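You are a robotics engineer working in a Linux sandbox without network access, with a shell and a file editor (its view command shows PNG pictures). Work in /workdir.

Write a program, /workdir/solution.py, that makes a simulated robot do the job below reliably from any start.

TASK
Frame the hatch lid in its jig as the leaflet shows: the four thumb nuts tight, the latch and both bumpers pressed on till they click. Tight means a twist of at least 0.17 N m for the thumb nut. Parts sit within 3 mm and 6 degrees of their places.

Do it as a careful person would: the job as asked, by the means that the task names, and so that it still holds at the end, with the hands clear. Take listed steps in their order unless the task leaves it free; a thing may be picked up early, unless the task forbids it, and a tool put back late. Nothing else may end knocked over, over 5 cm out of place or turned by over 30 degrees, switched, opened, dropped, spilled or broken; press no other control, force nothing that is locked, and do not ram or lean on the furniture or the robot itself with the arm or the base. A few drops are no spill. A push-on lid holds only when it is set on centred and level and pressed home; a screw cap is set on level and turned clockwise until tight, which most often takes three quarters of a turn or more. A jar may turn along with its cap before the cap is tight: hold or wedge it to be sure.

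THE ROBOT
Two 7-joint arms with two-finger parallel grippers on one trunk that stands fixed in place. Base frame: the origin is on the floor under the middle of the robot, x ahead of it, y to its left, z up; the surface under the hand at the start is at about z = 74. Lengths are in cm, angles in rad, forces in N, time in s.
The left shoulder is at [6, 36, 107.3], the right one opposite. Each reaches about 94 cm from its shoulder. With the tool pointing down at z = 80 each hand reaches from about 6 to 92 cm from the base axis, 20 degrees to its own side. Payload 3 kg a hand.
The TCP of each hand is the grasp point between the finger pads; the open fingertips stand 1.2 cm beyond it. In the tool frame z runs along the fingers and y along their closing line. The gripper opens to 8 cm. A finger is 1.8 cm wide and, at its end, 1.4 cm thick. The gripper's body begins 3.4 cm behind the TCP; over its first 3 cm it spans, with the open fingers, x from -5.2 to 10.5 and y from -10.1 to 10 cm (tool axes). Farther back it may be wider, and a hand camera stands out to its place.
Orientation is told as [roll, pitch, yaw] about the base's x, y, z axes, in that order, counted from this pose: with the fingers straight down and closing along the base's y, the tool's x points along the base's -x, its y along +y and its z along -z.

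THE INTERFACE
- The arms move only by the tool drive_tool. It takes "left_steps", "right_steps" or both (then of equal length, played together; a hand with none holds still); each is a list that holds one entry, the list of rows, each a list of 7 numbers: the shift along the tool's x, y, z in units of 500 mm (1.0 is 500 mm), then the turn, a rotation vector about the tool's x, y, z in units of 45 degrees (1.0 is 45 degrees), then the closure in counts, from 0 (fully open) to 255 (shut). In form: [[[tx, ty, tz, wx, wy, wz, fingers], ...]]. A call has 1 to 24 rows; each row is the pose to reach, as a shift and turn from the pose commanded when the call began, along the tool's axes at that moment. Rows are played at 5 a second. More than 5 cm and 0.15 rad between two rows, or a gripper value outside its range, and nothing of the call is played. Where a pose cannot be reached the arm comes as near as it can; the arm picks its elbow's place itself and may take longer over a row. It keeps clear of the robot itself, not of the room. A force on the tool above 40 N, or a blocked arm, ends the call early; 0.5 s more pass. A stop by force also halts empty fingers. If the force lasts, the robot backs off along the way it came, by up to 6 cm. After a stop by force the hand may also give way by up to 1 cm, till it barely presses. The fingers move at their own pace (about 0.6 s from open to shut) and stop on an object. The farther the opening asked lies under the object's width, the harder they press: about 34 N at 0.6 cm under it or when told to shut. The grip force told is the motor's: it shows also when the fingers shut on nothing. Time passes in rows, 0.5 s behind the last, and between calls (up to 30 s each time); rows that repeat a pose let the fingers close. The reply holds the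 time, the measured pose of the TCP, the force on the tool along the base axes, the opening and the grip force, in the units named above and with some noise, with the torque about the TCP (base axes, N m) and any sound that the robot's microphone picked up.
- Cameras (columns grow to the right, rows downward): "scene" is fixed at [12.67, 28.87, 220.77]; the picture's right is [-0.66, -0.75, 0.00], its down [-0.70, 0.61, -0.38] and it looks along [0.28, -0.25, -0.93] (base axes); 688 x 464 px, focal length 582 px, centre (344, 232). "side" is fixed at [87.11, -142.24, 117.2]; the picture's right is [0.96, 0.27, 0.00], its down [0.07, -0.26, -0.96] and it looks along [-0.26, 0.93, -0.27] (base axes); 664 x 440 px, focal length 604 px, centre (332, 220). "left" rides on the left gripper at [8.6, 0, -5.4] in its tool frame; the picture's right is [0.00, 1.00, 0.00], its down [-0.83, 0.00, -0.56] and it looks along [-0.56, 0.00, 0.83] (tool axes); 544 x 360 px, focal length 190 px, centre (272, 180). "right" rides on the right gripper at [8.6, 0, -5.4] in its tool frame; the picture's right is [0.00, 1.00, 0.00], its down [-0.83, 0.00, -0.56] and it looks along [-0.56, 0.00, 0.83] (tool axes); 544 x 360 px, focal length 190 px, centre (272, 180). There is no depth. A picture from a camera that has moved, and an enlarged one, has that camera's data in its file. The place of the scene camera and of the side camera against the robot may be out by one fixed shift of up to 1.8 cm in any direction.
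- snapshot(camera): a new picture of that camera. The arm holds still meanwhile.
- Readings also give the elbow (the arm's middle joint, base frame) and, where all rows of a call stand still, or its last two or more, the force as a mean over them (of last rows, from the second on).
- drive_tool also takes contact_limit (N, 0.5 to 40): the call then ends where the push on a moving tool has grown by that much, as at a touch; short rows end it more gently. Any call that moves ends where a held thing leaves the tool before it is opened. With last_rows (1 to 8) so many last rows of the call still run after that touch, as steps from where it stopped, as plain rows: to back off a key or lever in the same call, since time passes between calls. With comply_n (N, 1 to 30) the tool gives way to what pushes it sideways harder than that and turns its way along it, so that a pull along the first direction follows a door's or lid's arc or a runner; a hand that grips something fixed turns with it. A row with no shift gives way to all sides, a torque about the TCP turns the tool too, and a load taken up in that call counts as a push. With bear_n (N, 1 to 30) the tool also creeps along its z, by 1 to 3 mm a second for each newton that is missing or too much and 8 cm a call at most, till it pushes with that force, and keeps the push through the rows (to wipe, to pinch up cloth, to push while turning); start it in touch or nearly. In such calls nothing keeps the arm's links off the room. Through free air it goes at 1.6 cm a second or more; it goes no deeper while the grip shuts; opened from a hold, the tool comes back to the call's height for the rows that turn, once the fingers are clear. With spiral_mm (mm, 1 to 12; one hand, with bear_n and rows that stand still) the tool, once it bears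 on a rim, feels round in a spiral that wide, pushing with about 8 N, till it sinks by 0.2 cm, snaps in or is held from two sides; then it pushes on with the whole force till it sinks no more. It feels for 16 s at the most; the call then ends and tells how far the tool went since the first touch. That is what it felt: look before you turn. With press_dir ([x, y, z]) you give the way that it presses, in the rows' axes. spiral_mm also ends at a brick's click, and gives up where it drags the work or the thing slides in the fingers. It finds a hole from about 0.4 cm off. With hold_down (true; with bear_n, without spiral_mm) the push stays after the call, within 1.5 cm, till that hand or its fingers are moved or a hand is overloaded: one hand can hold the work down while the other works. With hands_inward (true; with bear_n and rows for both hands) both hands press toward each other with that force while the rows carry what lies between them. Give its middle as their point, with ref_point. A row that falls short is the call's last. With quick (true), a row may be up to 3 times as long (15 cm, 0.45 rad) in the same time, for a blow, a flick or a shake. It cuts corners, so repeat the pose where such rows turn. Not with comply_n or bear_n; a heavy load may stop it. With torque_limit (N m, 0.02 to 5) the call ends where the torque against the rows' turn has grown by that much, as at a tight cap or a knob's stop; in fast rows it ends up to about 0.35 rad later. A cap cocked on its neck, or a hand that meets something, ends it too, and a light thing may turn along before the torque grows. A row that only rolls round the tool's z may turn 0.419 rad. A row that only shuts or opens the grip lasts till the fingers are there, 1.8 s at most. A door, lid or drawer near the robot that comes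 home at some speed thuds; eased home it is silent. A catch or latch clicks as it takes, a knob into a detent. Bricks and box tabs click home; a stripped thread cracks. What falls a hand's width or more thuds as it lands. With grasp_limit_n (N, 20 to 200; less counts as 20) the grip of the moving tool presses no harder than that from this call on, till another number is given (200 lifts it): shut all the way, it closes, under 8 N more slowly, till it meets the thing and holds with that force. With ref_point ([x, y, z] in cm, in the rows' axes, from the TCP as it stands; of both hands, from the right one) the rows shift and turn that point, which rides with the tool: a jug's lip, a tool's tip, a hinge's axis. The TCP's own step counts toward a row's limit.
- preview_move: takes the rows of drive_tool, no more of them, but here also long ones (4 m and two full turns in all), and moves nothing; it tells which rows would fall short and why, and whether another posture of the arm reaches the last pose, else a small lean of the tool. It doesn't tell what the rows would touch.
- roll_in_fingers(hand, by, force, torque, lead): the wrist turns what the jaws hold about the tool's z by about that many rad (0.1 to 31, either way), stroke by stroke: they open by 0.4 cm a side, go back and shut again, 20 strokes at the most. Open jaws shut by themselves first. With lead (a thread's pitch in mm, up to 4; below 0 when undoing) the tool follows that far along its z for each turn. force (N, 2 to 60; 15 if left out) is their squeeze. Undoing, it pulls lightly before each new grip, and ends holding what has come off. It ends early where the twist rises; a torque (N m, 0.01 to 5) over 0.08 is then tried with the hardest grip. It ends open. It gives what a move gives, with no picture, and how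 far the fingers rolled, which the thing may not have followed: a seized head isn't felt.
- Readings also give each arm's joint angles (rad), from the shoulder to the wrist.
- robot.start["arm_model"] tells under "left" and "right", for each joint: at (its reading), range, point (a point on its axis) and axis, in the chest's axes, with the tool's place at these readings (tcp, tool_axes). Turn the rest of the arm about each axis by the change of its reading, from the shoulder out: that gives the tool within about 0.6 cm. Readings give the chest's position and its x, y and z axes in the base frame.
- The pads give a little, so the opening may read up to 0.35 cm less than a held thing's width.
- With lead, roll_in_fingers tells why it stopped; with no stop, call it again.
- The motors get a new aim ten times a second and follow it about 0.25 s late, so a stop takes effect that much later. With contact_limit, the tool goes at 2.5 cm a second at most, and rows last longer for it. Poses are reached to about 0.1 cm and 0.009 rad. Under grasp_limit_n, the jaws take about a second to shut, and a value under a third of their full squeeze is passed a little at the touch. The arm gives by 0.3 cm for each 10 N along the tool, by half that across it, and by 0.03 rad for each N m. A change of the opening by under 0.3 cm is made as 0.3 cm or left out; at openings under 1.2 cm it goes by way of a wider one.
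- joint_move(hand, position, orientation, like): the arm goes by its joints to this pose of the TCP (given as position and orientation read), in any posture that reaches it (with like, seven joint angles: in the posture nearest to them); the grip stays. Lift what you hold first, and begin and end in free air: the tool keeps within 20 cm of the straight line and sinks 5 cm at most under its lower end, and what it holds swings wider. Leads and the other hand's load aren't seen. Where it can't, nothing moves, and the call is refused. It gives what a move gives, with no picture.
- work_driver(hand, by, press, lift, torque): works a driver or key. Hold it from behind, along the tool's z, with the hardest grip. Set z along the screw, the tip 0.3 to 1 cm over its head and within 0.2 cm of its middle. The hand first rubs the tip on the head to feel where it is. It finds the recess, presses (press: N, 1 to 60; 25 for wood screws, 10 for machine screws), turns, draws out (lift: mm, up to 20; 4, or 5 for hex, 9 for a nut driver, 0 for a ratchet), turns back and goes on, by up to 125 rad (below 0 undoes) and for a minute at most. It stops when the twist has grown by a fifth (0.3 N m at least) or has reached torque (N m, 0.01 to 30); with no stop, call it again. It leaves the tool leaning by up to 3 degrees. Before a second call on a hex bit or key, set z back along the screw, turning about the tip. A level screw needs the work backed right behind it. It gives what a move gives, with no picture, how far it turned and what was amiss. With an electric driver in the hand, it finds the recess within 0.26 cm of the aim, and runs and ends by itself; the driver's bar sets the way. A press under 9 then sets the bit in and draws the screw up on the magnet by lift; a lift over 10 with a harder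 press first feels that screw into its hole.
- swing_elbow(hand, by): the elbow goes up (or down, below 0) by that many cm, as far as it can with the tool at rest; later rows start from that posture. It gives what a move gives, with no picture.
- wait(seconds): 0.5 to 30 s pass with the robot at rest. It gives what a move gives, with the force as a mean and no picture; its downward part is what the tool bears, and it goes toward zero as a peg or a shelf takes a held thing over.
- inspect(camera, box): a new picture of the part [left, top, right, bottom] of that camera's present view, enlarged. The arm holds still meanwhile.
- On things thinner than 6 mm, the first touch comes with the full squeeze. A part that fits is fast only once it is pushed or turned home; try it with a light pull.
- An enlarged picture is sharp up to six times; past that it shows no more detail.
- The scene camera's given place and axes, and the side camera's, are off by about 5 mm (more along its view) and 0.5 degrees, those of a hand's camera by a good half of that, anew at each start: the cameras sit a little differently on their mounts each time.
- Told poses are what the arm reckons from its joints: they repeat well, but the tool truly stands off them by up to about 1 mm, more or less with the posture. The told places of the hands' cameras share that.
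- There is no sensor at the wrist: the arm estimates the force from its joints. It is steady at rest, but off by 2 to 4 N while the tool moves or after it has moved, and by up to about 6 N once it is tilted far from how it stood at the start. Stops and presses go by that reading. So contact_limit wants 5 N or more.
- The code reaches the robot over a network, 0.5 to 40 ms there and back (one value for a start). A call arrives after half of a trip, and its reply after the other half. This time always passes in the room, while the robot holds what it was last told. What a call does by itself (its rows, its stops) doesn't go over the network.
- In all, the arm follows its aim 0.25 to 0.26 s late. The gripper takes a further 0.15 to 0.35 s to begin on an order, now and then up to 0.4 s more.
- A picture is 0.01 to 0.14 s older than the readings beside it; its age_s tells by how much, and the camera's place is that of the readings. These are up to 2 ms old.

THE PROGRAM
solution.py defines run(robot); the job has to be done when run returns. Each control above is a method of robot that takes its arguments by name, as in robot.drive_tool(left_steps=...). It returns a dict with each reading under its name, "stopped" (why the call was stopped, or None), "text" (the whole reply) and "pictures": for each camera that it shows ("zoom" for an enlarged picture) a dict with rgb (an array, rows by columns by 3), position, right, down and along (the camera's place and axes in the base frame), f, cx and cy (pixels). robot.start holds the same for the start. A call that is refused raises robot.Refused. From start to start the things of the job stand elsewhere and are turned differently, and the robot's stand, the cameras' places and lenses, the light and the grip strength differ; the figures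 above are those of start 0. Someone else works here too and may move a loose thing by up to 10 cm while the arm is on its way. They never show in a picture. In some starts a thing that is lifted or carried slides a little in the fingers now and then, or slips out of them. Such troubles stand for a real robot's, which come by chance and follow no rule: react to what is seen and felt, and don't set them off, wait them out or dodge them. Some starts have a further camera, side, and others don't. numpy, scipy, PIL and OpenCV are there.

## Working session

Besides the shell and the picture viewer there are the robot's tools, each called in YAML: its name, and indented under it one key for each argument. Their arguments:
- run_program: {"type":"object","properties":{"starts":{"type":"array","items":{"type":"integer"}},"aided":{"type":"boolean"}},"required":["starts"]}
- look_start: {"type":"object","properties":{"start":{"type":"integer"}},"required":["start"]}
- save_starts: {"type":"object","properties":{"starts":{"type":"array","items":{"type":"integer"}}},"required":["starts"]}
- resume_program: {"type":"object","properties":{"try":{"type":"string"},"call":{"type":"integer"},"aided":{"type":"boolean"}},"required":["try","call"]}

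Start 0 reads:
t: 0.0
left_position: [51.07, 9.83, 99.86]
left_orientation: [0.0, 0.0, 0.0]
left_wrist_force: [0.0, 0.0, 0.0]
left_ft_torque: [0.0, 0.0, 0.0]
left_gripper_width: 8.0
left_finger_force: 0.1
left_joint angles: [0.443, 0.009, 0.082, 2.257, 0.0, 0.874, 0.527]
left_elbow: [13.4, 31.7, 138.81]
right_position: [40.62, -31.97, 97.69]
right_orientation: [0.0, 0.002, 0.0]
right_wrist_force: [0.0, 0.0, 0.0]
right_ft_torque: [0.0, 0.0, 0.0]
right_gripper_width: 8.0
right_finger_force: 0.0
right_joint angles: [0.051, -0.482, 0.07, 2.819, 0.045, 0.805, 0.082]
right_elbow: [-1.39, -35.78, 139.1]
chest position: [-0.01, 0.0, 107.3]
chest axes: [[1.0, 0.0, 0.0], [0.0, 1.0, 0.0], [0.0, 0.0, 1.0]]
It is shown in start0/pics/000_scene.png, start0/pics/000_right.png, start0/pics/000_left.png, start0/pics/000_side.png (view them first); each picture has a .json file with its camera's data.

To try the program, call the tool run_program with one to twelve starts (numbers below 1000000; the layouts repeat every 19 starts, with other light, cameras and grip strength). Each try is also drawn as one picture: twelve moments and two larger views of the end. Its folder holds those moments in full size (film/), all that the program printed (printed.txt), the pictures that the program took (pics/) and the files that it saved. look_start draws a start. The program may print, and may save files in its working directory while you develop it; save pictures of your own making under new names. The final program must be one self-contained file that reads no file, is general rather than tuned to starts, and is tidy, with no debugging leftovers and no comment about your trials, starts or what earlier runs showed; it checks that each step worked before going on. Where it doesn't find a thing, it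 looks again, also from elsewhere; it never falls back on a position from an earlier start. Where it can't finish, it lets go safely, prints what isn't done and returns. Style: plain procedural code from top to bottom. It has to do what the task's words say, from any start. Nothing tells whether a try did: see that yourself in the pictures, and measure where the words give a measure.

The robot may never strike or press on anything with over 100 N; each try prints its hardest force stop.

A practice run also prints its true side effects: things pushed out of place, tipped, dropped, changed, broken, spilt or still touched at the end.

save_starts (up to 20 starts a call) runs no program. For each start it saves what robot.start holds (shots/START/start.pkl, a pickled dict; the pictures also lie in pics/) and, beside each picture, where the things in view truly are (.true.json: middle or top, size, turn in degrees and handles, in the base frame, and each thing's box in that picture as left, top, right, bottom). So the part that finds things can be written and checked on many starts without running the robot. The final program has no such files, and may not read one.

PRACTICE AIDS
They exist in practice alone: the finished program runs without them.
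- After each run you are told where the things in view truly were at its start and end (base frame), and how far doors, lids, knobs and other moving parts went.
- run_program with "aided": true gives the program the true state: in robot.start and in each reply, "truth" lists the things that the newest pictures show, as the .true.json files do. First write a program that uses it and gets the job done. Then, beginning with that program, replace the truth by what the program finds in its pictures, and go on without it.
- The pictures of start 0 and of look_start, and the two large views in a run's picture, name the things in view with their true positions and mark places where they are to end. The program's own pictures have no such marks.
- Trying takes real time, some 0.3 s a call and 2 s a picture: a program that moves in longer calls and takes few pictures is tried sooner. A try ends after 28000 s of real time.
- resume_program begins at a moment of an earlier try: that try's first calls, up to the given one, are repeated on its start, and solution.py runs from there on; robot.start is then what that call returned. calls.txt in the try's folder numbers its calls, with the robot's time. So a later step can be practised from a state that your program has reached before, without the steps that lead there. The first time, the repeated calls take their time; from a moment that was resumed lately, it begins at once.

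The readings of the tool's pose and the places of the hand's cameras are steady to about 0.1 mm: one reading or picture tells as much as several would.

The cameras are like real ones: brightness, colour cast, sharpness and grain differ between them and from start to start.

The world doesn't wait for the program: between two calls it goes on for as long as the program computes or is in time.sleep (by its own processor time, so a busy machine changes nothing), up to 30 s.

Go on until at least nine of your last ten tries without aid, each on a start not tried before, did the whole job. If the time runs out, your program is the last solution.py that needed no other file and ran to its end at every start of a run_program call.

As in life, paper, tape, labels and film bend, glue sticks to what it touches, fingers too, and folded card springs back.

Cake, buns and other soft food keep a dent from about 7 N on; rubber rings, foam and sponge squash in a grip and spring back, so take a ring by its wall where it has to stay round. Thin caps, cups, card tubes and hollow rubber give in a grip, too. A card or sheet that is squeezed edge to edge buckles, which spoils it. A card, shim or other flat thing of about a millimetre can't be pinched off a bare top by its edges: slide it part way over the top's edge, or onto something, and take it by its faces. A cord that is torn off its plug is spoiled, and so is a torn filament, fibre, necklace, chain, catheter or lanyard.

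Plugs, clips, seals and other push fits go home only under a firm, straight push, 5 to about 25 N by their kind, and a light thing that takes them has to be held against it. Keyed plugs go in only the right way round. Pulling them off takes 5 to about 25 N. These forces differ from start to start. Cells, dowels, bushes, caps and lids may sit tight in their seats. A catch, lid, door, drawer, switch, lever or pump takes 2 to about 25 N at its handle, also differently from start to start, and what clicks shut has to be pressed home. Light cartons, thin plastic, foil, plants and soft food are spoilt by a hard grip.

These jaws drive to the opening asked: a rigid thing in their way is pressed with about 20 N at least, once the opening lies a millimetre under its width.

```bash
cd /workdir; ls -laR . | head -50; cat start0/pics/*.json; nproc; free -g; python3 -c "import cv2, numpy, scipy; print(cv2.__version__, numpy.__version__, scipy.__version__)"
```

```text
.:
total 16
drwxr-xr-x  4 agent agent 4096 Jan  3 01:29 .
drwxr-xr-x 22 root  root  4096 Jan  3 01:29 ..
drwxr-xr-x  2 agent agent 4096 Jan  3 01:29 pics
drwxr-xr-x  3 agent agent 4096 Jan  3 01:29 start0

./pics:
total 8
drwxr-xr-x 2 agent agent 4096 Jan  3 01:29 .
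drwxr-xr-x 4 agent agent 4096 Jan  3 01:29 ..

./start0:
total 12
drwxr-xr-x 3 agent agent 4096 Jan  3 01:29 .
drwxr-xr-x 4 agent agent 4096 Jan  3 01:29 ..
drwxr-xr-x 2 agent agent 4096 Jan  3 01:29 pics

./start0/pics:
total 1380
drwxr-xr-x 2 agent agent   4096 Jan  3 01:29 .
drwxr-xr-x 3 agent agent   4096 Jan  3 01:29 ..
-rw-r--r-- 1 agent agent    192 Jan  1  1970 000_left.json
-rw-r--r-- 1 agent agent 322555 Jan  1  1970 000_left.png
-rw-r--r-- 1 agent agent    192 Jan  1  1970 000_right.json
-rw-r--r-- 1 agent agent 240198 Jan  1  1970 000_right.png
-rw-r--r-- 1 agent agent    195 Jan  1  1970 000_scene.json
-rw-r--r-- 1 agent agent 440127 Jan  1  1970 000_scene.png
-rw-r--r-- 1 agent agent    196 Jan  1  1970 000_side.json
-rw-r--r-- 1 agent agent 380039 Jan  1  1970 000_side.png
{"position": [42.55, 9.77, 105.31], "right": [-0.0001, 1.0, 0.001], "down": [0.8268, -0.0005, 0.5626], "along": [0.5626, 0.0009, -0.8268], "f": 189.6, "cx": 272.0, "cy": 180.0, "age_s": 0.032}{"position": [31.99, -31.86, 103.2], "right": [0.0007, 1.0, 0.0017], "down": [0.8275, -0.0016, 0.5615], "along": [0.5615, 0.001, -0.8275], "f": 189.6, "cx": 272.0, "cy": 180.0, "age_s": 0.021}{"position": [12.67, 28.87, 220.77], "right": [-0.6559, -0.7548, 0.0], "down": [-0.6989, 0.6074, -0.3776], "along": [0.285, -0.2477, -0.926], "f": 582.0, "cx": 344.0, "cy": 232.0, "age_s": 0.048}{"position": [87.11, -142.24, 117.2], "right": [0.9642, 0.2651, 0.0], "down": [0.0715, -0.2602, -0.9629], "along": [-0.2553, 0.9285, -0.2698], "f": 604.4, "cx": 332.0, "cy": 220.0, "age_s": 0.025}2
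               total        used        free      shared  buff/cache   available
Mem:               3           0           3           0           0           3
Swap:              0           0           0
4.12.0 2.3.5 1.16.1
```

View /workdir/start0/pics/000_scene.png

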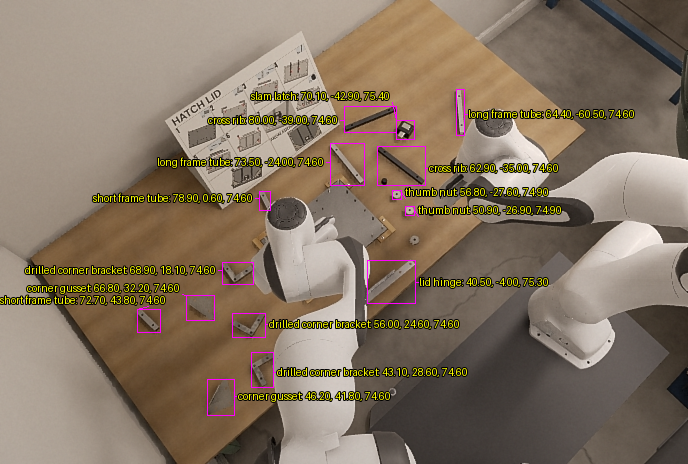

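View /workdir/start0/pics/000_right.png

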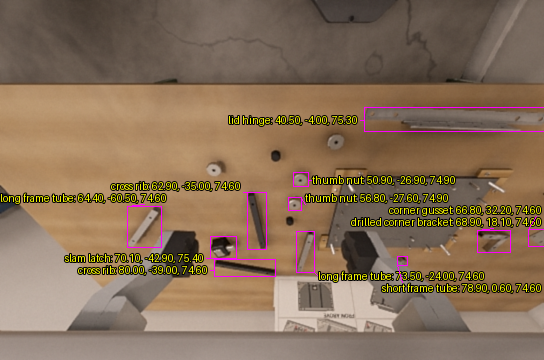

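View /workdir/start0/pics/000_left.png

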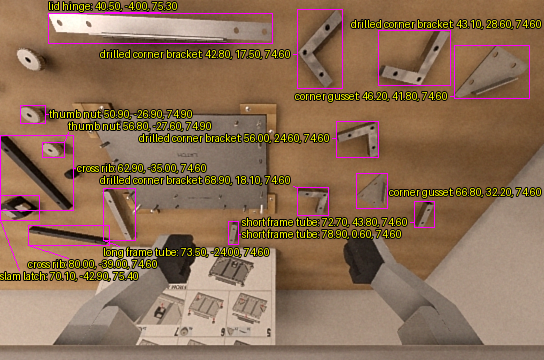

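View /workdir/start0/pics/000_side.png

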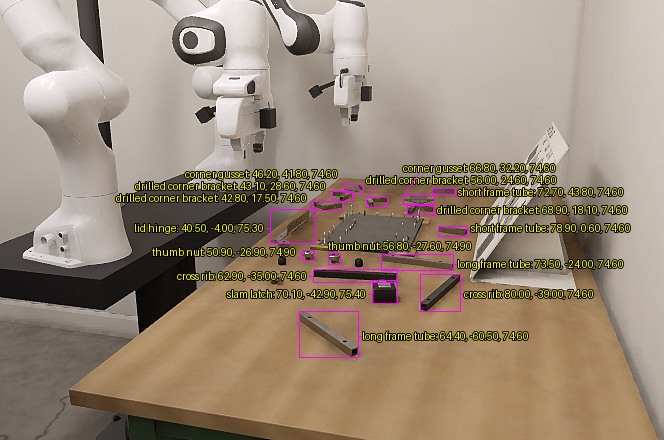

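save_starts:
  starts: [0,1,2,3,4,5,6,7,8,9,10,11,12,13,14,15,16,17,18]

```text
shots/0: start.pkl, pics/000_scene.true.json, pics/000_right.true.json, pics/000_left.true.json, pics/000_side.true.json
shots/1: start.pkl, pics/000_scene.true.json, pics/000_right.true.json, pics/000_left.true.json, pics/000_side.true.json
shots/2: start.pkl, pics/000_scene.true.json, pics/000_right.true.json, pics/000_left.true.json, pics/000_side.true.json
shots/3: start.pkl, pics/000_scene.true.json, pics/000_right.true.json, pics/000_left.true.json, pics/000_side.true.json
shots/4: start.pkl, pics/000_scene.true.json, pics/000_right.true.json, pics/000_left.true.json, pics/000_side.true.json
shots/5: start.pkl, pics/000_scene.true.json, pics/000_right.true.json, pics/000_left.true.json, pics/000_side.true.json
shots/6: start.pkl, pics/000_scene.true.json, pics/000_right.true.json, pics/000_left.true.json, pics/000_side.true.json
shots/7: start.pkl, pics/000_scene.true.json, pics/000_right.true.json, pics/000_left.true.json, pics/000_side.true.json
shots/8: start.pkl, pics/000_scene.true.json, pics/000_right.true.json, pics/000_left.true.json, pics/000_side.true.json
shots/9: start.pkl, pics/000_scene.true.json, pics/000_right.true.json, pics/000_left.true.json, pics/000_side.true.json
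shots/10: start.pkl, pics/000_scene.true.json, pics/000_right.true.json, pics/000_left.true.json, pics/000_side.true.json
shots/11: start.pkl, pics/000_scene.true.json, pics/000_right.true.json, pics/000_left.true.json, pics/000_side.true.json
shots/12: start.pkl, pics/000_scene.true.json, pics/000_right.true.json, pics/000_left.true.json, pics/000_side.true.json
shots/13: start.pkl, pics/000_scene.true.json, pics/000_right.true.json, pics/000_left.true.json, pics/000_side.true.json
shots/14: start.pkl, pics/000_scene.true.json, pics/000_right.true.json, pics/000_left.true.json, pics/000_side.true.json
shots/15: start.pkl, pics/000_scene.true.json, pics/000_right.true.json, pics/000_left.true.json, pics/000_side.true.json
shots/16: start.pkl, pics/000_scene.true.json, pics/000_right.true.json, pics/000_left.true.json, pics/000_side.true.json
shots/17: start.pkl, pics/000_scene.true.json, pics/000_right.true.json, pics/000_left.true.json, pics/000_side.true.json
shots/18: start.pkl, pics/000_scene.true.json, pics/000_right.true.json, pics/000_left.true.json, pics/000_side.true.json
```

```bash
cd /workdir; ls shots/0 shots/0/pics; for c in scene left right side; do echo $c; cat shots/0/pics/000_$c.true.json; echo; done; python3 -c "
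import pickle
d=pickle.load(open('shots/0/start.pkl','rb'))
for k,v in d.items():
    if k=='pictures':
        for c,p in v.items(): print(c,{kk:(vv.shape if hasattr(vv,'shape') else vv) for kk,vv in p.items()})
    else: print(k,v)
"
```

```text
shots/0:
pics
start.pkl

shots/0/pics:
000_left.json
000_left.png
000_left.true.json
000_right.json
000_right.png
000_right.true.json
000_scene.json
000_scene.png
000_scene.true.json
000_side.json
000_side.png
000_side.true.json
scene
{"time_s": 0.0, "things": [{"name": "drilled corner bracket", "centre": [42.8, 17.5, 74.6], "size": [6.0, 6.0, 1.3], "yaw": 45.0, "tilt": 0, "foot_top_z": [74.0, 75.3]}, {"name": "drilled corner bracket", "centre": [56.0, 24.6, 74.6], "size": [6.0, 6.0, 1.3], "yaw": -70.0, "tilt": 0, "foot_top_z": [74.0, 75.3], "box": [232, 313, 265, 337]}, {"name": "drilled corner bracket", "centre": [43.1, 28.6, 74.6], "size": [6.0, 6.0, 1.3], "yaw": 169.0, "tilt": 0, "foot_top_z": [74.0, 75.3], "box": [251, 352, 273, 387]}, {"name": "drilled corner bracket", "centre": [68.9, 18.1, 74.6], "size": [6.0, 6.0, 1.3], "yaw": -94.0, "tilt": 0, "foot_top_z": [74.0, 75.3], "box": [222, 262, 253, 284]}, {"name": "long frame tube", "centre": [73.5, -24.0, 74.6], "size": [14.9, 1.3, 1.3], "yaw": 174.0, "tilt": 0, "foot_top_z": [74.0, 75.3], "box": [330, 143, 364, 185]}, {"name": "short frame tube", "centre": [72.7, 43.8, 74.6], "size": [6.9, 1.3, 1.3], "yaw": -173.0, "tilt": 0, "foot_top_z": [74.0, 75.3], "box": [137, 309, 160, 332]}, {"name": "cross rib", "centre": [80.0, -39.0, 74.6], "size": [16.2, 1.3, 1.3], "yaw": -106.0, "tilt": 0, "foot_top_z": [74.0, 75.3], "box": [344, 106, 396, 132]}, {"name": "corner gusset", "centre": [46.2, 41.8, 74.6], "size": [6.6, 6.6, 1.3], "yaw": -21.0, "tilt": 0, "foot_top_z": [74.0, 75.3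], "box": [207, 379, 234, 415]}, {"name": "long frame tube", "centre": [64.4, -60.5, 74.6], "size": [14.9, 1.3, 1.3], "yaw": -41.0, "tilt": 0, "foot_top_z": [74.0, 75.3], "box": [456, 89, 464, 135]}, {"name": "short frame tube", "centre": [78.9, 0.6, 74.6], "size": [6.9, 1.3, 1.3], "yaw": 166.0, "tilt": 0, "foot_top_z": [74.0, 75.3], "box": [259, 191, 270, 210]}, {"name": "cross rib", "centre": [62.9, -35.0, 74.6], "size": [16.2, 1.3, 1.3], "yaw": -173.0, "tilt": 0, "foot_top_z": [74.0, 75.3], "box": [377, 146, 425, 185]}, {"name": "corner gusset", "centre": [66.8, 32.2, 74.6], "size": [6.6, 6.6, 1.3], "yaw": 59.0, "tilt": 0, "foot_top_z": [74.0, 75.3], "box": [186, 295, 214, 320]}, {"name": "lid hinge", "centre": [40.5, -4.0, 75.3], "size": [27.6, 2.2, 2.6], "yaw": -92.0, "tilt": 0, "foot_top_z": [74.0, 76.6], "box": [367, 260, 415, 303]}, {"name": "slam latch", "centre": [70.1, -42.9, 75.4], "size": [4.0, 5.3, 2.9], "yaw": -162.0, "tilt": 0, "foot_top_z": [74.0, 76.9], "box": [396, 120, 414, 139]}, {"name": "thumb nut", "centre": [56.8, -27.6, 74.9], "size": [2.4, 2.4, 1.8], "yaw": 58.0, "tilt": 0, "foot_top_z": [74.0, 75.8], "box": [392, 190, 401, 199]}, {"name": "thumb nut", "centre": [50.9, -26.9, 74.9], "size": [2.4, 2.4, 1.8], "yaw": 117.0, "tilt": 0, "foot_top_z": [74.0, 75.8], "box": [405, 206, 414, 215]}]}
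left
{"time_s": 0.0, "things": [{"name": "drilled corner bracket", "centre": [42.8, 17.5, 74.6], "size": [6.0, 6.0, 1.3], "yaw": 45.0, "tilt": 0, "foot_top_z": [74.0, 75.3], "box": [297, 9, 342, 88]}, {"name": "drilled corner bracket", "centre": [56.0, 24.6, 74.6], "size": [6.0, 6.0, 1.3], "yaw": -70.0, "tilt": 0, "foot_top_z": [74.0, 75.3], "box": [336, 121, 378, 157]}, {"name": "drilled corner bracket", "centre": [43.1, 28.6, 74.6], "size": [6.0, 6.0, 1.3], "yaw": 169.0, "tilt": 0, "foot_top_z": [74.0, 75.3], "box": [378, 30, 450, 85]}, {"name": "drilled corner bracket", "centre": [68.9, 18.1, 74.6], "size": [6.0, 6.0, 1.3], "yaw": -94.0, "tilt": 0, "foot_top_z": [74.0, 75.3], "box": [297, 187, 328, 215]}, {"name": "long frame tube", "centre": [73.5, -24.0, 74.6], "size": [14.9, 1.3, 1.3], "yaw": 174.0, "tilt": 0, "foot_top_z": [74.0, 75.3], "box": [103, 188, 135, 240]}, {"name": "short frame tube", "centre": [72.7, 43.8, 74.6], "size": [6.9, 1.3, 1.3], "yaw": -173.0, "tilt": 0, "foot_top_z": [74.0, 75.3], "box": [414, 201, 434, 227]}, {"name": "cross rib", "centre": [80.0, -39.0, 74.6], "size": [16.2, 1.3, 1.3], "yaw": -106.0, "tilt": 0, "foot_top_z": [74.0, 75.3], "box": [28, 225, 109, 245]}, {"name": "corner gusset", "centre": [46.2, 41.8, 74.6], "size": [6.6, 6.6, 1.3], "yaw": -21.0, "tilt": 0, "foot_top_z": [74.0, 75.3], "box": [454, 45, 529, 98]}, {"name": "long frame tube", "centre": [64.4, -60.5, 74.6], "size": [14.9, 1.3, 1.3], "yaw": -41.0, "tilt": 0, "foot_top_z": [74.0, 75.3]}, {"name": "short frame tube", "centre": [78.9, 0.6, 74.6], "size": [6.9, 1.3, 1.3], "yaw": 166.0, "tilt": 0, "foot_top_z": [74.0, 75.3], "box": [228, 221, 238, 244]}, {"name": "cross rib", "centre": [62.9, -35.0, 74.6], "size": [16.2, 1.3, 1.3], "yaw": -173.0, "tilt": 0, "foot_top_z":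 [74.0, 75.3], "box": [0, 135, 73, 210]}, {"name": "corner gusset", "centre": [66.8, 32.2, 74.6], "size": [6.6, 6.6, 1.3], "yaw": 59.0, "tilt": 0, "foot_top_z": [74.0, 75.3], "box": [356, 173, 387, 208]}, {"name": "lid hinge", "centre": [40.5, -4.0, 75.3], "size": [27.6, 2.2, 2.6], "yaw": -92.0, "tilt": 0, "foot_top_z": [74.0, 76.6], "box": [48, 13, 272, 43]}, {"name": "slam latch", "centre": [70.1, -42.9, 75.4], "size": [4.0, 5.3, 2.9], "yaw": -162.0, "tilt": 0, "foot_top_z": [74.0, 76.9], "box": [0, 195, 39, 220]}, {"name": "thumb nut", "centre": [56.8, -27.6, 74.9], "size": [2.4, 2.4, 1.8], "yaw": 58.0, "tilt": 0, "foot_top_z": [74.0, 75.8], "box": [42, 142, 64, 157]}, {"name": "thumb nut", "centre": [50.9, -26.9, 74.9], "size": [2.4, 2.4, 1.8], "yaw": 117.0, "tilt": 0, "foot_top_z": [74.0, 75.8], "box": [20, 105, 45, 123]}]}
right
{"time_s": 0.0, "things": [{"name": "drilled corner bracket", "centre": [42.8, 17.5, 74.6], "size": [6.0, 6.0, 1.3], "yaw": 45.0, "tilt": 0, "foot_top_z": [74.0, 75.3]}, {"name": "drilled corner bracket", "centre": [56.0, 24.6, 74.6], "size": [6.0, 6.0, 1.3], "yaw": -70.0, "tilt": 0, "foot_top_z": [74.0, 75.3]}, {"name": "drilled corner bracket", "centre": [43.1, 28.6, 74.6], "size": [6.0, 6.0, 1.3], "yaw": 169.0, "tilt": 0, "foot_top_z": [74.0, 75.3]}, {"name": "drilled corner bracket", "centre": [68.9, 18.1, 74.6], "size": [6.0, 6.0, 1.3], "yaw": -94.0, "tilt": 0, "foot_top_z": [74.0, 75.3], "box": [477, 230, 510, 252]}, {"name": "long frame tube", "centre": [73.5, -24.0, 74.6], "size": [14.9, 1.3, 1.3], "yaw": 174.0, "tilt": 0, "foot_top_z": [74.0, 75.3], "box": [296, 231, 314, 272]}, {"name": "short frame tube", "centre": [72.7, 43.8, 74.6], "size": [6.9, 1.3, 1.3], "yaw": -173.0, "tilt": 0, "foot_top_z": [74.0, 75.3]}, {"name": "cross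 rib", "centre": [80.0, -39.0, 74.6], "size": [16.2, 1.3, 1.3], "yaw": -106.0, "tilt": 0, "foot_top_z": [74.0, 75.3], "box": [214, 259, 275, 276]}, {"name": "corner gusset", "centre": [46.2, 41.8, 74.6], "size": [6.6, 6.6, 1.3], "yaw": -21.0, "tilt": 0, "foot_top_z": [74.0, 75.3]}, {"name": "long frame tube", "centre": [64.4, -60.5, 74.6], "size": [14.9, 1.3, 1.3], "yaw": -41.0, "tilt": 0, "foot_top_z": [74.0, 75.3], "box": [127, 206, 161, 247]}, {"name": "short frame tube", "centre": [78.9, 0.6, 74.6], "size": [6.9, 1.3, 1.3], "yaw": 166.0, "tilt": 0, "foot_top_z": [74.0, 75.3], "box": [397, 256, 407, 265]}, {"name": "cross rib", "centre": [62.9, -35.0, 74.6], "size": [16.2, 1.3, 1.3], "yaw": -173.0, "tilt": 0, "foot_top_z": [74.0, 75.3], "box": [247, 192, 266, 249]}, {"name": "corner gusset", "centre": [66.8, 32.2, 74.6], "size": [6.6, 6.6, 1.3], "yaw": 59.0, "tilt": 0, "foot_top_z": [74.0, 75.3], "box": [528, 229, 544, 246]}, {"name": "lid hinge", "centre": [40.5, -4.0, 75.3], "size": [27.6, 2.2, 2.6], "yaw": -92.0, "tilt": 0, "foot_top_z": [74.0, 76.6], "box": [364, 107, 544, 131]}, {"name": "slam latch", "centre": [70.1, -42.9, 75.4], "size": [4.0, 5.3, 2.9], "yaw": -162.0, "tilt": 0, "foot_top_z": [74.0, 76.9], "box": [210, 236, 236, 258]}, {"name": "thumb nut", "centre": [56.8, -27.6, 74.9], "size": [2.4, 2.4, 1.8], "yaw": 58.0, "tilt": 0, "foot_top_z": [74.0, 75.8], "box": [288, 197, 301, 210]}, {"name": "thumb nut", "centre": [50.9, -26.9, 74.9], "size": [2.4, 2.4, 1.8], "yaw": 117.0, "tilt": 0, "foot_top_z": [74.0, 75.8], "box": [293, 172, 308, 186]}]}
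side
{"time_s": 0.0, "things": [{"name": "drilled corner bracket", "centre": [42.8, 17.5, 74.6], "size": [6.0, 6.0, 1.3], "yaw": 45.0, "tilt": 0, "foot_top_z": [74.0, 75.3], "box": [313, 201, 342, 210]}, {"name": "drilled corner bracket", "centre": [56.0, 24.6, 74.6], "size": [6.0, 6.0, 1.3], "yaw": -70.0, "tilt": 0, "foot_top_z": [74.0, 75.3], "box": [366, 197, 387, 207]}, {"name": "drilled corner bracket", "centre": [43.1, 28.6, 74.6], "size": [6.0, 6.0, 1.3], "yaw": 169.0, "tilt": 0, "foot_top_z": [74.0, 75.3], "box": [332, 191, 352, 201]}, {"name": "drilled corner bracket", "centre": [68.9, 18.1, 74.6], "size": [6.0, 6.0, 1.3], "yaw": -94.0, "tilt": 0, "foot_top_z": [74.0, 75.3], "box": [407, 205, 433, 215]}, {"name": "long frame tube", "centre": [73.5, -24.0, 74.6], "size": [14.9, 1.3, 1.3], "yaw": 174.0, "tilt": 0, "foot_top_z": [74.0, 75.3], "box": [381, 254, 453, 270]}, {"name": "short frame tube", "centre": [72.7, 43.8, 74.6], "size": [6.9, 1.3, 1.3], "yaw": -173.0, "tilt": 0, "foot_top_z": [74.0, 75.3], "box": [432, 188, 454, 194]}, {"name": "cross rib", "centre": [80.0, -39.0, 74.6], "size": [16.2, 1.3, 1.3], "yaw": -106.0, "tilt": 0, "foot_top_z": [74.0, 75.3], "box": [420, 274, 460, 311]}, {"name": "corner gusset", "centre": [46.2, 41.8, 74.6], "size": [6.6, 6.6, 1.3], "yaw": -21.0, "tilt": 0, "foot_top_z": [74.0, 75.3], "box": [344, 184, 363, 192]}, {"name": "long frame tube", "centre": [64.4, -60.5, 74.6], "size": [14.9, 1.3, 1.3], "yaw": -41.0, "tilt": 0, "foot_top_z": [74.0, 75.3], "box": [299, 311, 358, 357]}, {"name": "short frame tube", "centre": [78.9, 0.6, 74.6], "size": [6.9, 1.3, 1.3], "yaw": 166.0, "tilt": 0, "foot_top_z": [74.0, 75.3], "box": [438, 226, 467, 236]}, {"name": "cross rib", "centre": [62.9, -35.0, 74.6], "size": [16.2, 1.3, 1.3], "yaw":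 -173.0, "tilt": 0, "foot_top_z": [74.0, 75.3], "box": [313, 269, 397, 282]}, {"name": "corner gusset", "centre": [66.8, 32.2, 74.6], "size": [6.6, 6.6, 1.3], "yaw": 59.0, "tilt": 0, "foot_top_z": [74.0, 75.3], "box": [403, 195, 434, 204]}, {"name": "lid hinge", "centre": [40.5, -4.0, 75.3], "size": [27.6, 2.2, 2.6], "yaw": -92.0, "tilt": 0, "foot_top_z": [74.0, 76.6], "box": [270, 209, 315, 243]}, {"name": "slam latch", "centre": [70.1, -42.9, 75.4], "size": [4.0, 5.3, 2.9], "yaw": -162.0, "tilt": 0, "foot_top_z": [74.0, 76.9], "box": [372, 280, 397, 303]}, {"name": "thumb nut", "centre": [56.8, -27.6, 74.9], "size": [2.4, 2.4, 1.8], "yaw": 58.0, "tilt": 0, "foot_top_z": [74.0, 75.8], "box": [328, 253, 340, 264]}, {"name": "thumb nut", "centre": [50.9, -26.9, 74.9], "size": [2.4, 2.4, 1.8], "yaw": 117.0, "tilt": 0, "foot_top_z": [74.0, 75.8], "box": [302, 250, 314, 260]}]}
stopped None
text t: 0.0
left_position: [51.07, 9.83, 99.86]
left_orientation: [0.0, 0.0, 0.0]
left_wrist_force: [0.0, 0.0, 0.0]
left_ft_torque: [0.0, 0.0, 0.0]
left_gripper_width: 8.0
left_finger_force: 0.1
left_joint angles: [0.443, 0.009, 0.082, 2.257, 0.0, 0.874, 0.527]
left_elbow: [13.4, 31.7, 138.81]
right_position: [40.62, -31.97, 97.69]
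right_orientation: [0.0, 0.002, 0.0]
right_wrist_force: [0.0, 0.0, 0.0]
right_ft_torque: [0.0, 0.0, 0.0]
right_gripper_width: 8.0
right_finger_force: 0.0
right_joint angles: [0.051, -0.482, 0.07, 2.819, 0.045, 0.805, 0.082]
right_elbow: [-1.39, -35.78, 139.1]
chest position: [-0.01, 0.0, 107.3]
chest axes: [[1.0, 0.0, 0.0], [0.0, 1.0, 0.0], [0.0, 0.0, 1.0]]
t 0.0
left_position [51.07, 9.83, 99.86]
left_orientation [0.0, 0.0, 0.0]
left_wrist_force [0.0, 0.0, 0.0]
left_ft_torque [0.0, 0.0, 0.0]
left_gripper_width 8.0
left_finger_force 0.1
left_joint angles [0.443, 0.009, 0.082, 2.257, 0.0, 0.874, 0.527]
left_elbow [13.4, 31.7, 138.81]
right_position [40.62, -31.97, 97.69]
right_orientation [0.0, 0.002, 0.0]
right_wrist_force [0.0, 0.0, 0.0]
right_ft_torque [0.0, 0.0, 0.0]
right_gripper_width 8.0
right_finger_force 0.0
right_joint angles [0.051, -0.482, 0.07, 2.819, 0.045, 0.805, 0.082]
right_elbow [-1.39, -35.78, 139.1]
chest position [-0.01, 0.0, 107.3]
chest axes [[1.0, 0.0, 0.0], [0.0, 1.0, 0.0], [0.0, 0.0, 1.0]]
scene {'position': (3,), 'right': (3,), 'down': (3,), 'along': (3,), 'f': 582.0, 'cx': 344.0, 'cy': 232.0, 'age_s': 0.048, 'rgb': (464, 688, 3)}
right {'position': (3,), 'right': (3,), 'down': (3,), 'along': (3,), 'f': 189.6, 'cx': 272.0, 'cy': 180.0, 'age_s': 0.021, 'rgb': (360, 544, 3)}
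left {'position': (3,), 'right': (3,), 'down': (3,), 'along': (3,), 'f': 189.6, 'cx': 272.0, 'cy': 180.0, 'age_s': 0.032, 'rgb': (360, 544, 3)}
side {'position': (3,), 'right': (3,), 'down': (3,), 'along': (3,), 'f': 604.4, 'cx': 332.0, 'cy': 220.0, 'age_s': 0.025, 'rgb': (440, 664, 3)}
arm_model {'left': {'at': [0.44349, 0.00925, 0.08255, 2.25689, -0.0007, 0.87528, 0.52691], 'range': [[-2.86234, 2.86234], [-1.72788, 1.72788], [-2.86234, 2.86234], [0.10472, 3.03687], [-2.86234, 2.86234], [-0.57596, 3.12414], [-3.64774, 2.07694]], 'point': [[6.0, 36.0, 0.0], [6.0, 36.0, 0.0], [6.26, 35.88, 31.6], [13.4, 31.73, 31.52], [43.46, 14.26, 13.26], [43.46, 14.26, 13.26], [51.07, 9.83, 2.56]], 'axis': [[0.0, 0.0, -1.0], [0.4291, 0.9032, 0.0], [-0.0083, 0.0039, -1.0], [0.5022, 0.8648, -0.0008], [-0.6638, 0.386, 0.6406], [0.5026, 0.8645, -0.0002], [-0.0001, 0.0003, 1.0]], 'slides': [False, False, False, False, False, False, False], 'tcp': [51.07, 9.83, -7.44], 'tool_axes': [[-1.0, -0.0003, -0.0001], [-0.0003, 1.0, -0.0003], [0.0001, -0.0003, -1.0]]}, 'right': {'at': [0.05131, -0.48189, 0.07034, 2.81923, 0.04573, 0.80495, 0.08221], 'range': [[-2.86234, 2.86234], [-1.72788, 1.72788], [-2.86234, 2.86234], [0.10472, 3.03687], [-2.86234, 2.86234], [-0.57596, 3.12414], [-3.64774, 2.07694]], 'point': [[6.0, -36.0, 0.0], [6.0, -36.0, 0.0], [-8.63, -36.75, 28.0], [-1.37, -35.8, 31.82], [31.85, -32.69, 11.1], [31.85, -32.69, 11.1], [40.61, -31.96, 0.39]], 'axis': [[0.0, 0.0, 1.0], [-0.0513, 0.9987, 0.0], [-0.4628, -0.0238, 0.8861], [-0.1133, 0.993, -0.0325], [0.7175, 0.0591, -0.694], [-0.0817, 0.9967, 0.0004], [-0.0012, 0.0003, -1.0]], 'slides': [False, False, False, False, False, False, False], 'tcp': [40.6, -31.96, -9.61], 'tool_axes': [[-1.0, 0.0003, 0.0012], [0.0003, 1.0, 0.0003], [-0.0012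, 0.0003, -1.0]]}}
```

```bash
cd /workdir; cat > solution.py <<'EOF'
import numpy as np
from PIL import Image
def run(robot):
    print({k:v for k,v in robot.start.items() if k=='truth'})
    r=robot.inspect(camera='scene', box=[160,25,345,205])
    print(r['text']); print({c:{k:(v.shape if k=='rgb' else v) for k,v in p.items()} for c,p in r['pictures'].items()})
    r=robot.inspect(camera='scene', box=[165,85,265,205])
    r=robot.inspect(camera='scene', box=[240,25,345,160])
    r=robot.inspect(camera='left', box=[60,90,290,230])
    r=robot.inspect(camera='left', box=[90,250,290,350])
    r=robot.inspect(camera='side', box=[300,195,440,270])
EOF
python3 - <<'EOF'
from PIL import Image
import glob,os
ims=[Image.open(f'shots/{i}/pics/000_scene.png') for i in range(19)]
print([i.size for i in ims])
for k in range(0,19,6):
    W=Image.new('RGB',(688*3,464*2))
    for j,im in enumerate(ims[k:k+6]):
        W.paste(im,((j%3)*688,(j//3)*464))
    W.save(f'/tmp/m{k}.png')
EOF
```

```text
[(688, 464), (688, 464), (688, 464), (688, 464), (688, 464), (688, 464), (688, 464), (688, 464), (688, 464), (688, 464), (688, 464), (688, 464), (688, 464), (688, 464), (688, 464), (688, 464), (688, 464), (688, 464), (688, 464)]
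```

run_program:
  starts: [0]
  aided: true

```text
start 0: the program ran to its end; ended at 0 s after 6 calls; force stops 0; side effects: none; picture: runs/002_start0/film.png
truly, at the start (base frame, cm): drilled corner bracket middle [42.8, 17.5, 74.6], turned 45.0 degrees; drilled corner bracket middle [56.0, 24.6, 74.6], turned -70.0 degrees; drilled corner bracket middle [43.1, 28.6, 74.6], turned 169.0 degrees; drilled corner bracket middle [68.9, 18.1, 74.6], turned -94.0 degrees; long frame tube middle [73.5, -24.0, 74.6], turned 174.0 degrees; short frame tube middle [72.7, 43.8, 74.6], turned -173.0 degrees; cross rib middle [80.0, -39.0, 74.6], turned -106.0 degrees; corner gusset middle [46.2, 41.8, 74.6], turned -21.0 degrees; long frame tube middle [64.4, -60.5, 74.6], turned -41.0 degrees; short frame tube middle [78.9, 0.6, 74.6], turned 166.0 degrees; cross rib middle [62.9, -35.0, 74.6], turned -173.0 degrees; corner gusset middle [66.8, 32.2, 74.6], turned 59.0 degrees; lid hinge middle [40.5, -4.0, 75.3], turned -92.0 degrees; slam latch middle [70.1, -42.9, 75.4], turned -162.0 degrees; thumb nut middle [56.8, -27.6, 74.9], turned 58.0 degrees; thumb nut middle [50.9, -26.9, 74.9], turned 117.0 degrees
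truly, at the end (base frame, cm): drilled corner bracket middle [42.8, 17.5, 74.6], turned 45.0 degrees; drilled corner bracket middle [56.0, 24.6, 74.6], turned -70.0 degrees; drilled corner bracket middle [43.1, 28.6, 74.6], turned 169.0 degrees; drilled corner bracket middle [68.9, 18.1, 74.6], turned -94.0 degrees; long frame tube middle [73.5, -24.0, 74.6], turned 174.0 degrees; short frame tube middle [72.7, 43.8, 74.6], turned -173.0 degrees; cross rib middle [80.0, -39.0, 74.6], turned -106.0 degrees; corner gusset middle [46.2, 41.8, 74.6], turned -21.0 degrees; long frame tube middle [64.4, -60.5, 74.6], turned -41.0 degrees; short frame tube middle [78.9, 0.6, 74.6], turned 166.0 degrees; cross rib middle [62.9, -35.0, 74.6], turned -173.0 degrees; corner gusset middle [66.8, 32.2, 74.6], turned 59.0 degrees; lid hinge middle [40.5, -4.0, 75.3], turned -92.0 degrees; slam latch middle [70.1, -42.9, 75.4], turned -162.0 degrees; thumb nut middle [56.8, -27.6, 74.9], turned 58.0 degrees; thumb nut middle [50.9, -26.9, 74.9], turned 117.0 degrees
'drilled corner bracket', 'centre': [42.8, 17.5, 74.6], 'size': [6.0, 6.0, 1.3], 'yaw': 45.0, 'tilt': 0, 'foot_top_z': [74.0, 75.3]}, {'name': 'drilled corner bracket', 'centre': [56.0, 24.6, 74.6], 'size': [6.0, 6.0, 1.3], 'yaw': -70.0, 'tilt': 0, 'foot_top_z': [74.0, 75.3]}, {'name': 'drilled corner bracket', 'centre': [43.1, 28.6, 74.6], 'size': [6.0, 6.0, 1.3], 'yaw': 169.0, 'tilt': 0, 'foot_top_z': [74.0, 75.3]}, {'name': 'drilled corner bracket', 'centre': [68.9, 18.1, 74.6], 'size': [6.0, 6.0, 1.3], 'yaw': -94.0, 'tilt': 0, 'foot_top_z': [74.0, 75.3]}, {'name': 'long frame tube', 'centre': [73.5, -24.0, 74.6], 'size': [14.9, 1.3, 1.3], 'yaw': 174.0, 'tilt': 0, 'foot_top_z': [74.0, 75.3]}, {'name': 'short frame tube',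 'centre': [72.7, 43.8, 74.6], 'size': [6.9, 1.3, 1.3], 'yaw': -173.0, 'tilt': 0, 'foot_top_z': [74.0, 75.3]}, {'name': 'cross rib', 'centre': [80.0, -39.0, 74.6], 'size': [16.2, 1.3, 1.3], 'yaw': -106.0, 'tilt': 0, 'foot_top_z': [74.0, 75.3]}, {'name': 'corner gusset', 'centre': [46.2, 41.8, 74.6], 'size': [6.6, 6.6, 1.3], 'yaw': -21.0, 'tilt': 0, 'foot_top_z': [74.0, 75.3]}, {'name': 'long frame tube', 'centre': [64.4, -60.5, 74.6], 'size': [14.9, 1.3, 1.3], 'yaw': -41.0, 'tilt': 0, 'foot_top_z': [74.0, 75.3]}, {'name': 'short frame tube', 'centre': [78.9, 0.6, 74.6], 'size': [6.9, 1.3, 1.3], 'yaw': 166.0, 'tilt': 0, 'foot_top_z': [74.0, 75.3]}, {'name': 'cross rib', 'centre': [62.9, -35.0, 74.6], 'size': [16.2, 1.3, 1.3], 'yaw': -173.0, 'tilt': 0, 'foot_top_z': [74.0, 75.3]}, {'name': 'corner gusset', 'centre': [66.8, 32.2, 74.6], 'size': [6.6, 6.6, 1.3], 'yaw': 59.0, 'tilt': 0, 'foot_top_z': [74.0, 75.3]}, {'name': 'lid hinge', 'centre': [40.5, -4.0, 75.3], 'size': [27.6, 2.2, 2.6], 'yaw': -92.0, 'tilt': 0, 'foot_top_z': [74.0, 76.6]}, {'name': 'slam latch', 'centre': [70.1, -42.9, 75.4], 'size': [4.0, 5.3, 2.9], 'yaw': -162.0, 'tilt': 0, 'foot_top_z': [74.0, 76.9]}, {'name': 'thumb nut', 'centre': [56.8, -27.6, 74.9], 'size': [2.4, 2.4, 1.8], 'yaw': 58.0, 'tilt': 0, 'foot_top_z': [74.0, 75.8]}, {'name': 'thumb nut', 'centre': [50.9, -26.9, 74.9], 'size': [2.4, 2.4, 1.8], 'yaw': 117.0, 'tilt': 0, 'foot_top_z': [74.0, 75.8]}]}
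2.58 times; it has an f, cx and cy of its own
{'zoom': {'position': array([ 12.67,  28.87, 220.77]), 'right': array([-0.6559, -0.7548,  0.    ]), 'down': array([-0.6989,  0.6074, -0.3776]), 'along': array([ 0.285 , -0.2477, -0.926 ]), 'f': 1500.4, 'cx': 579.9, 'cy': 533.6, 'age_s': 0.032, 'rgb': (464, 688, 3)}}
```

```bash
cd /workdir; ls -R runs/002_start0; cat runs/002_start0/calls.txt; grep -v "^{'truth" runs/002_start0/printed.txt
```

```text
runs/002_start0:
calls.txt
film
film.png
pics
printed.txt
solution.py

runs/002_start0/film:
00_0s.png
01_0s.png
02_0s.png
03_0s.png
04_0s.png
05_0s.png
06_0s.png
07_0s.png
08_0s.png
09_0s.png
10_0s.png
11_0s.png

runs/002_start0/pics:
000_left.json
000_left.png
000_right.json
000_right.png
000_scene.json
000_scene.png
000_side.json
000_side.png
001_zoom.json
001_zoom.png
002_zoom.json
002_zoom.png
003_zoom.json
003_zoom.png
004_zoom.json
004_zoom.png
005_zoom.json
005_zoom.png
006_zoom.json
006_zoom.png
1 0.1 s inspect
2 0.1 s inspect
3 0.1 s inspect
4 0.1 s inspect
5 0.2 s inspect
6 0.2 s inspect
2.58 times; it has an f, cx and cy of its own
{'zoom': {'position': array([ 12.67,  28.87, 220.77]), 'right': array([-0.6559, -0.7548,  0.    ]), 'down': array([-0.6989,  0.6074, -0.3776]), 'along': array([ 0.285 , -0.2477, -0.926 ]), 'f': 1500.4, 'cx': 579.9, 'cy': 533.6, 'age_s': 0.032, 'rgb': (464, 688, 3)}}
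```

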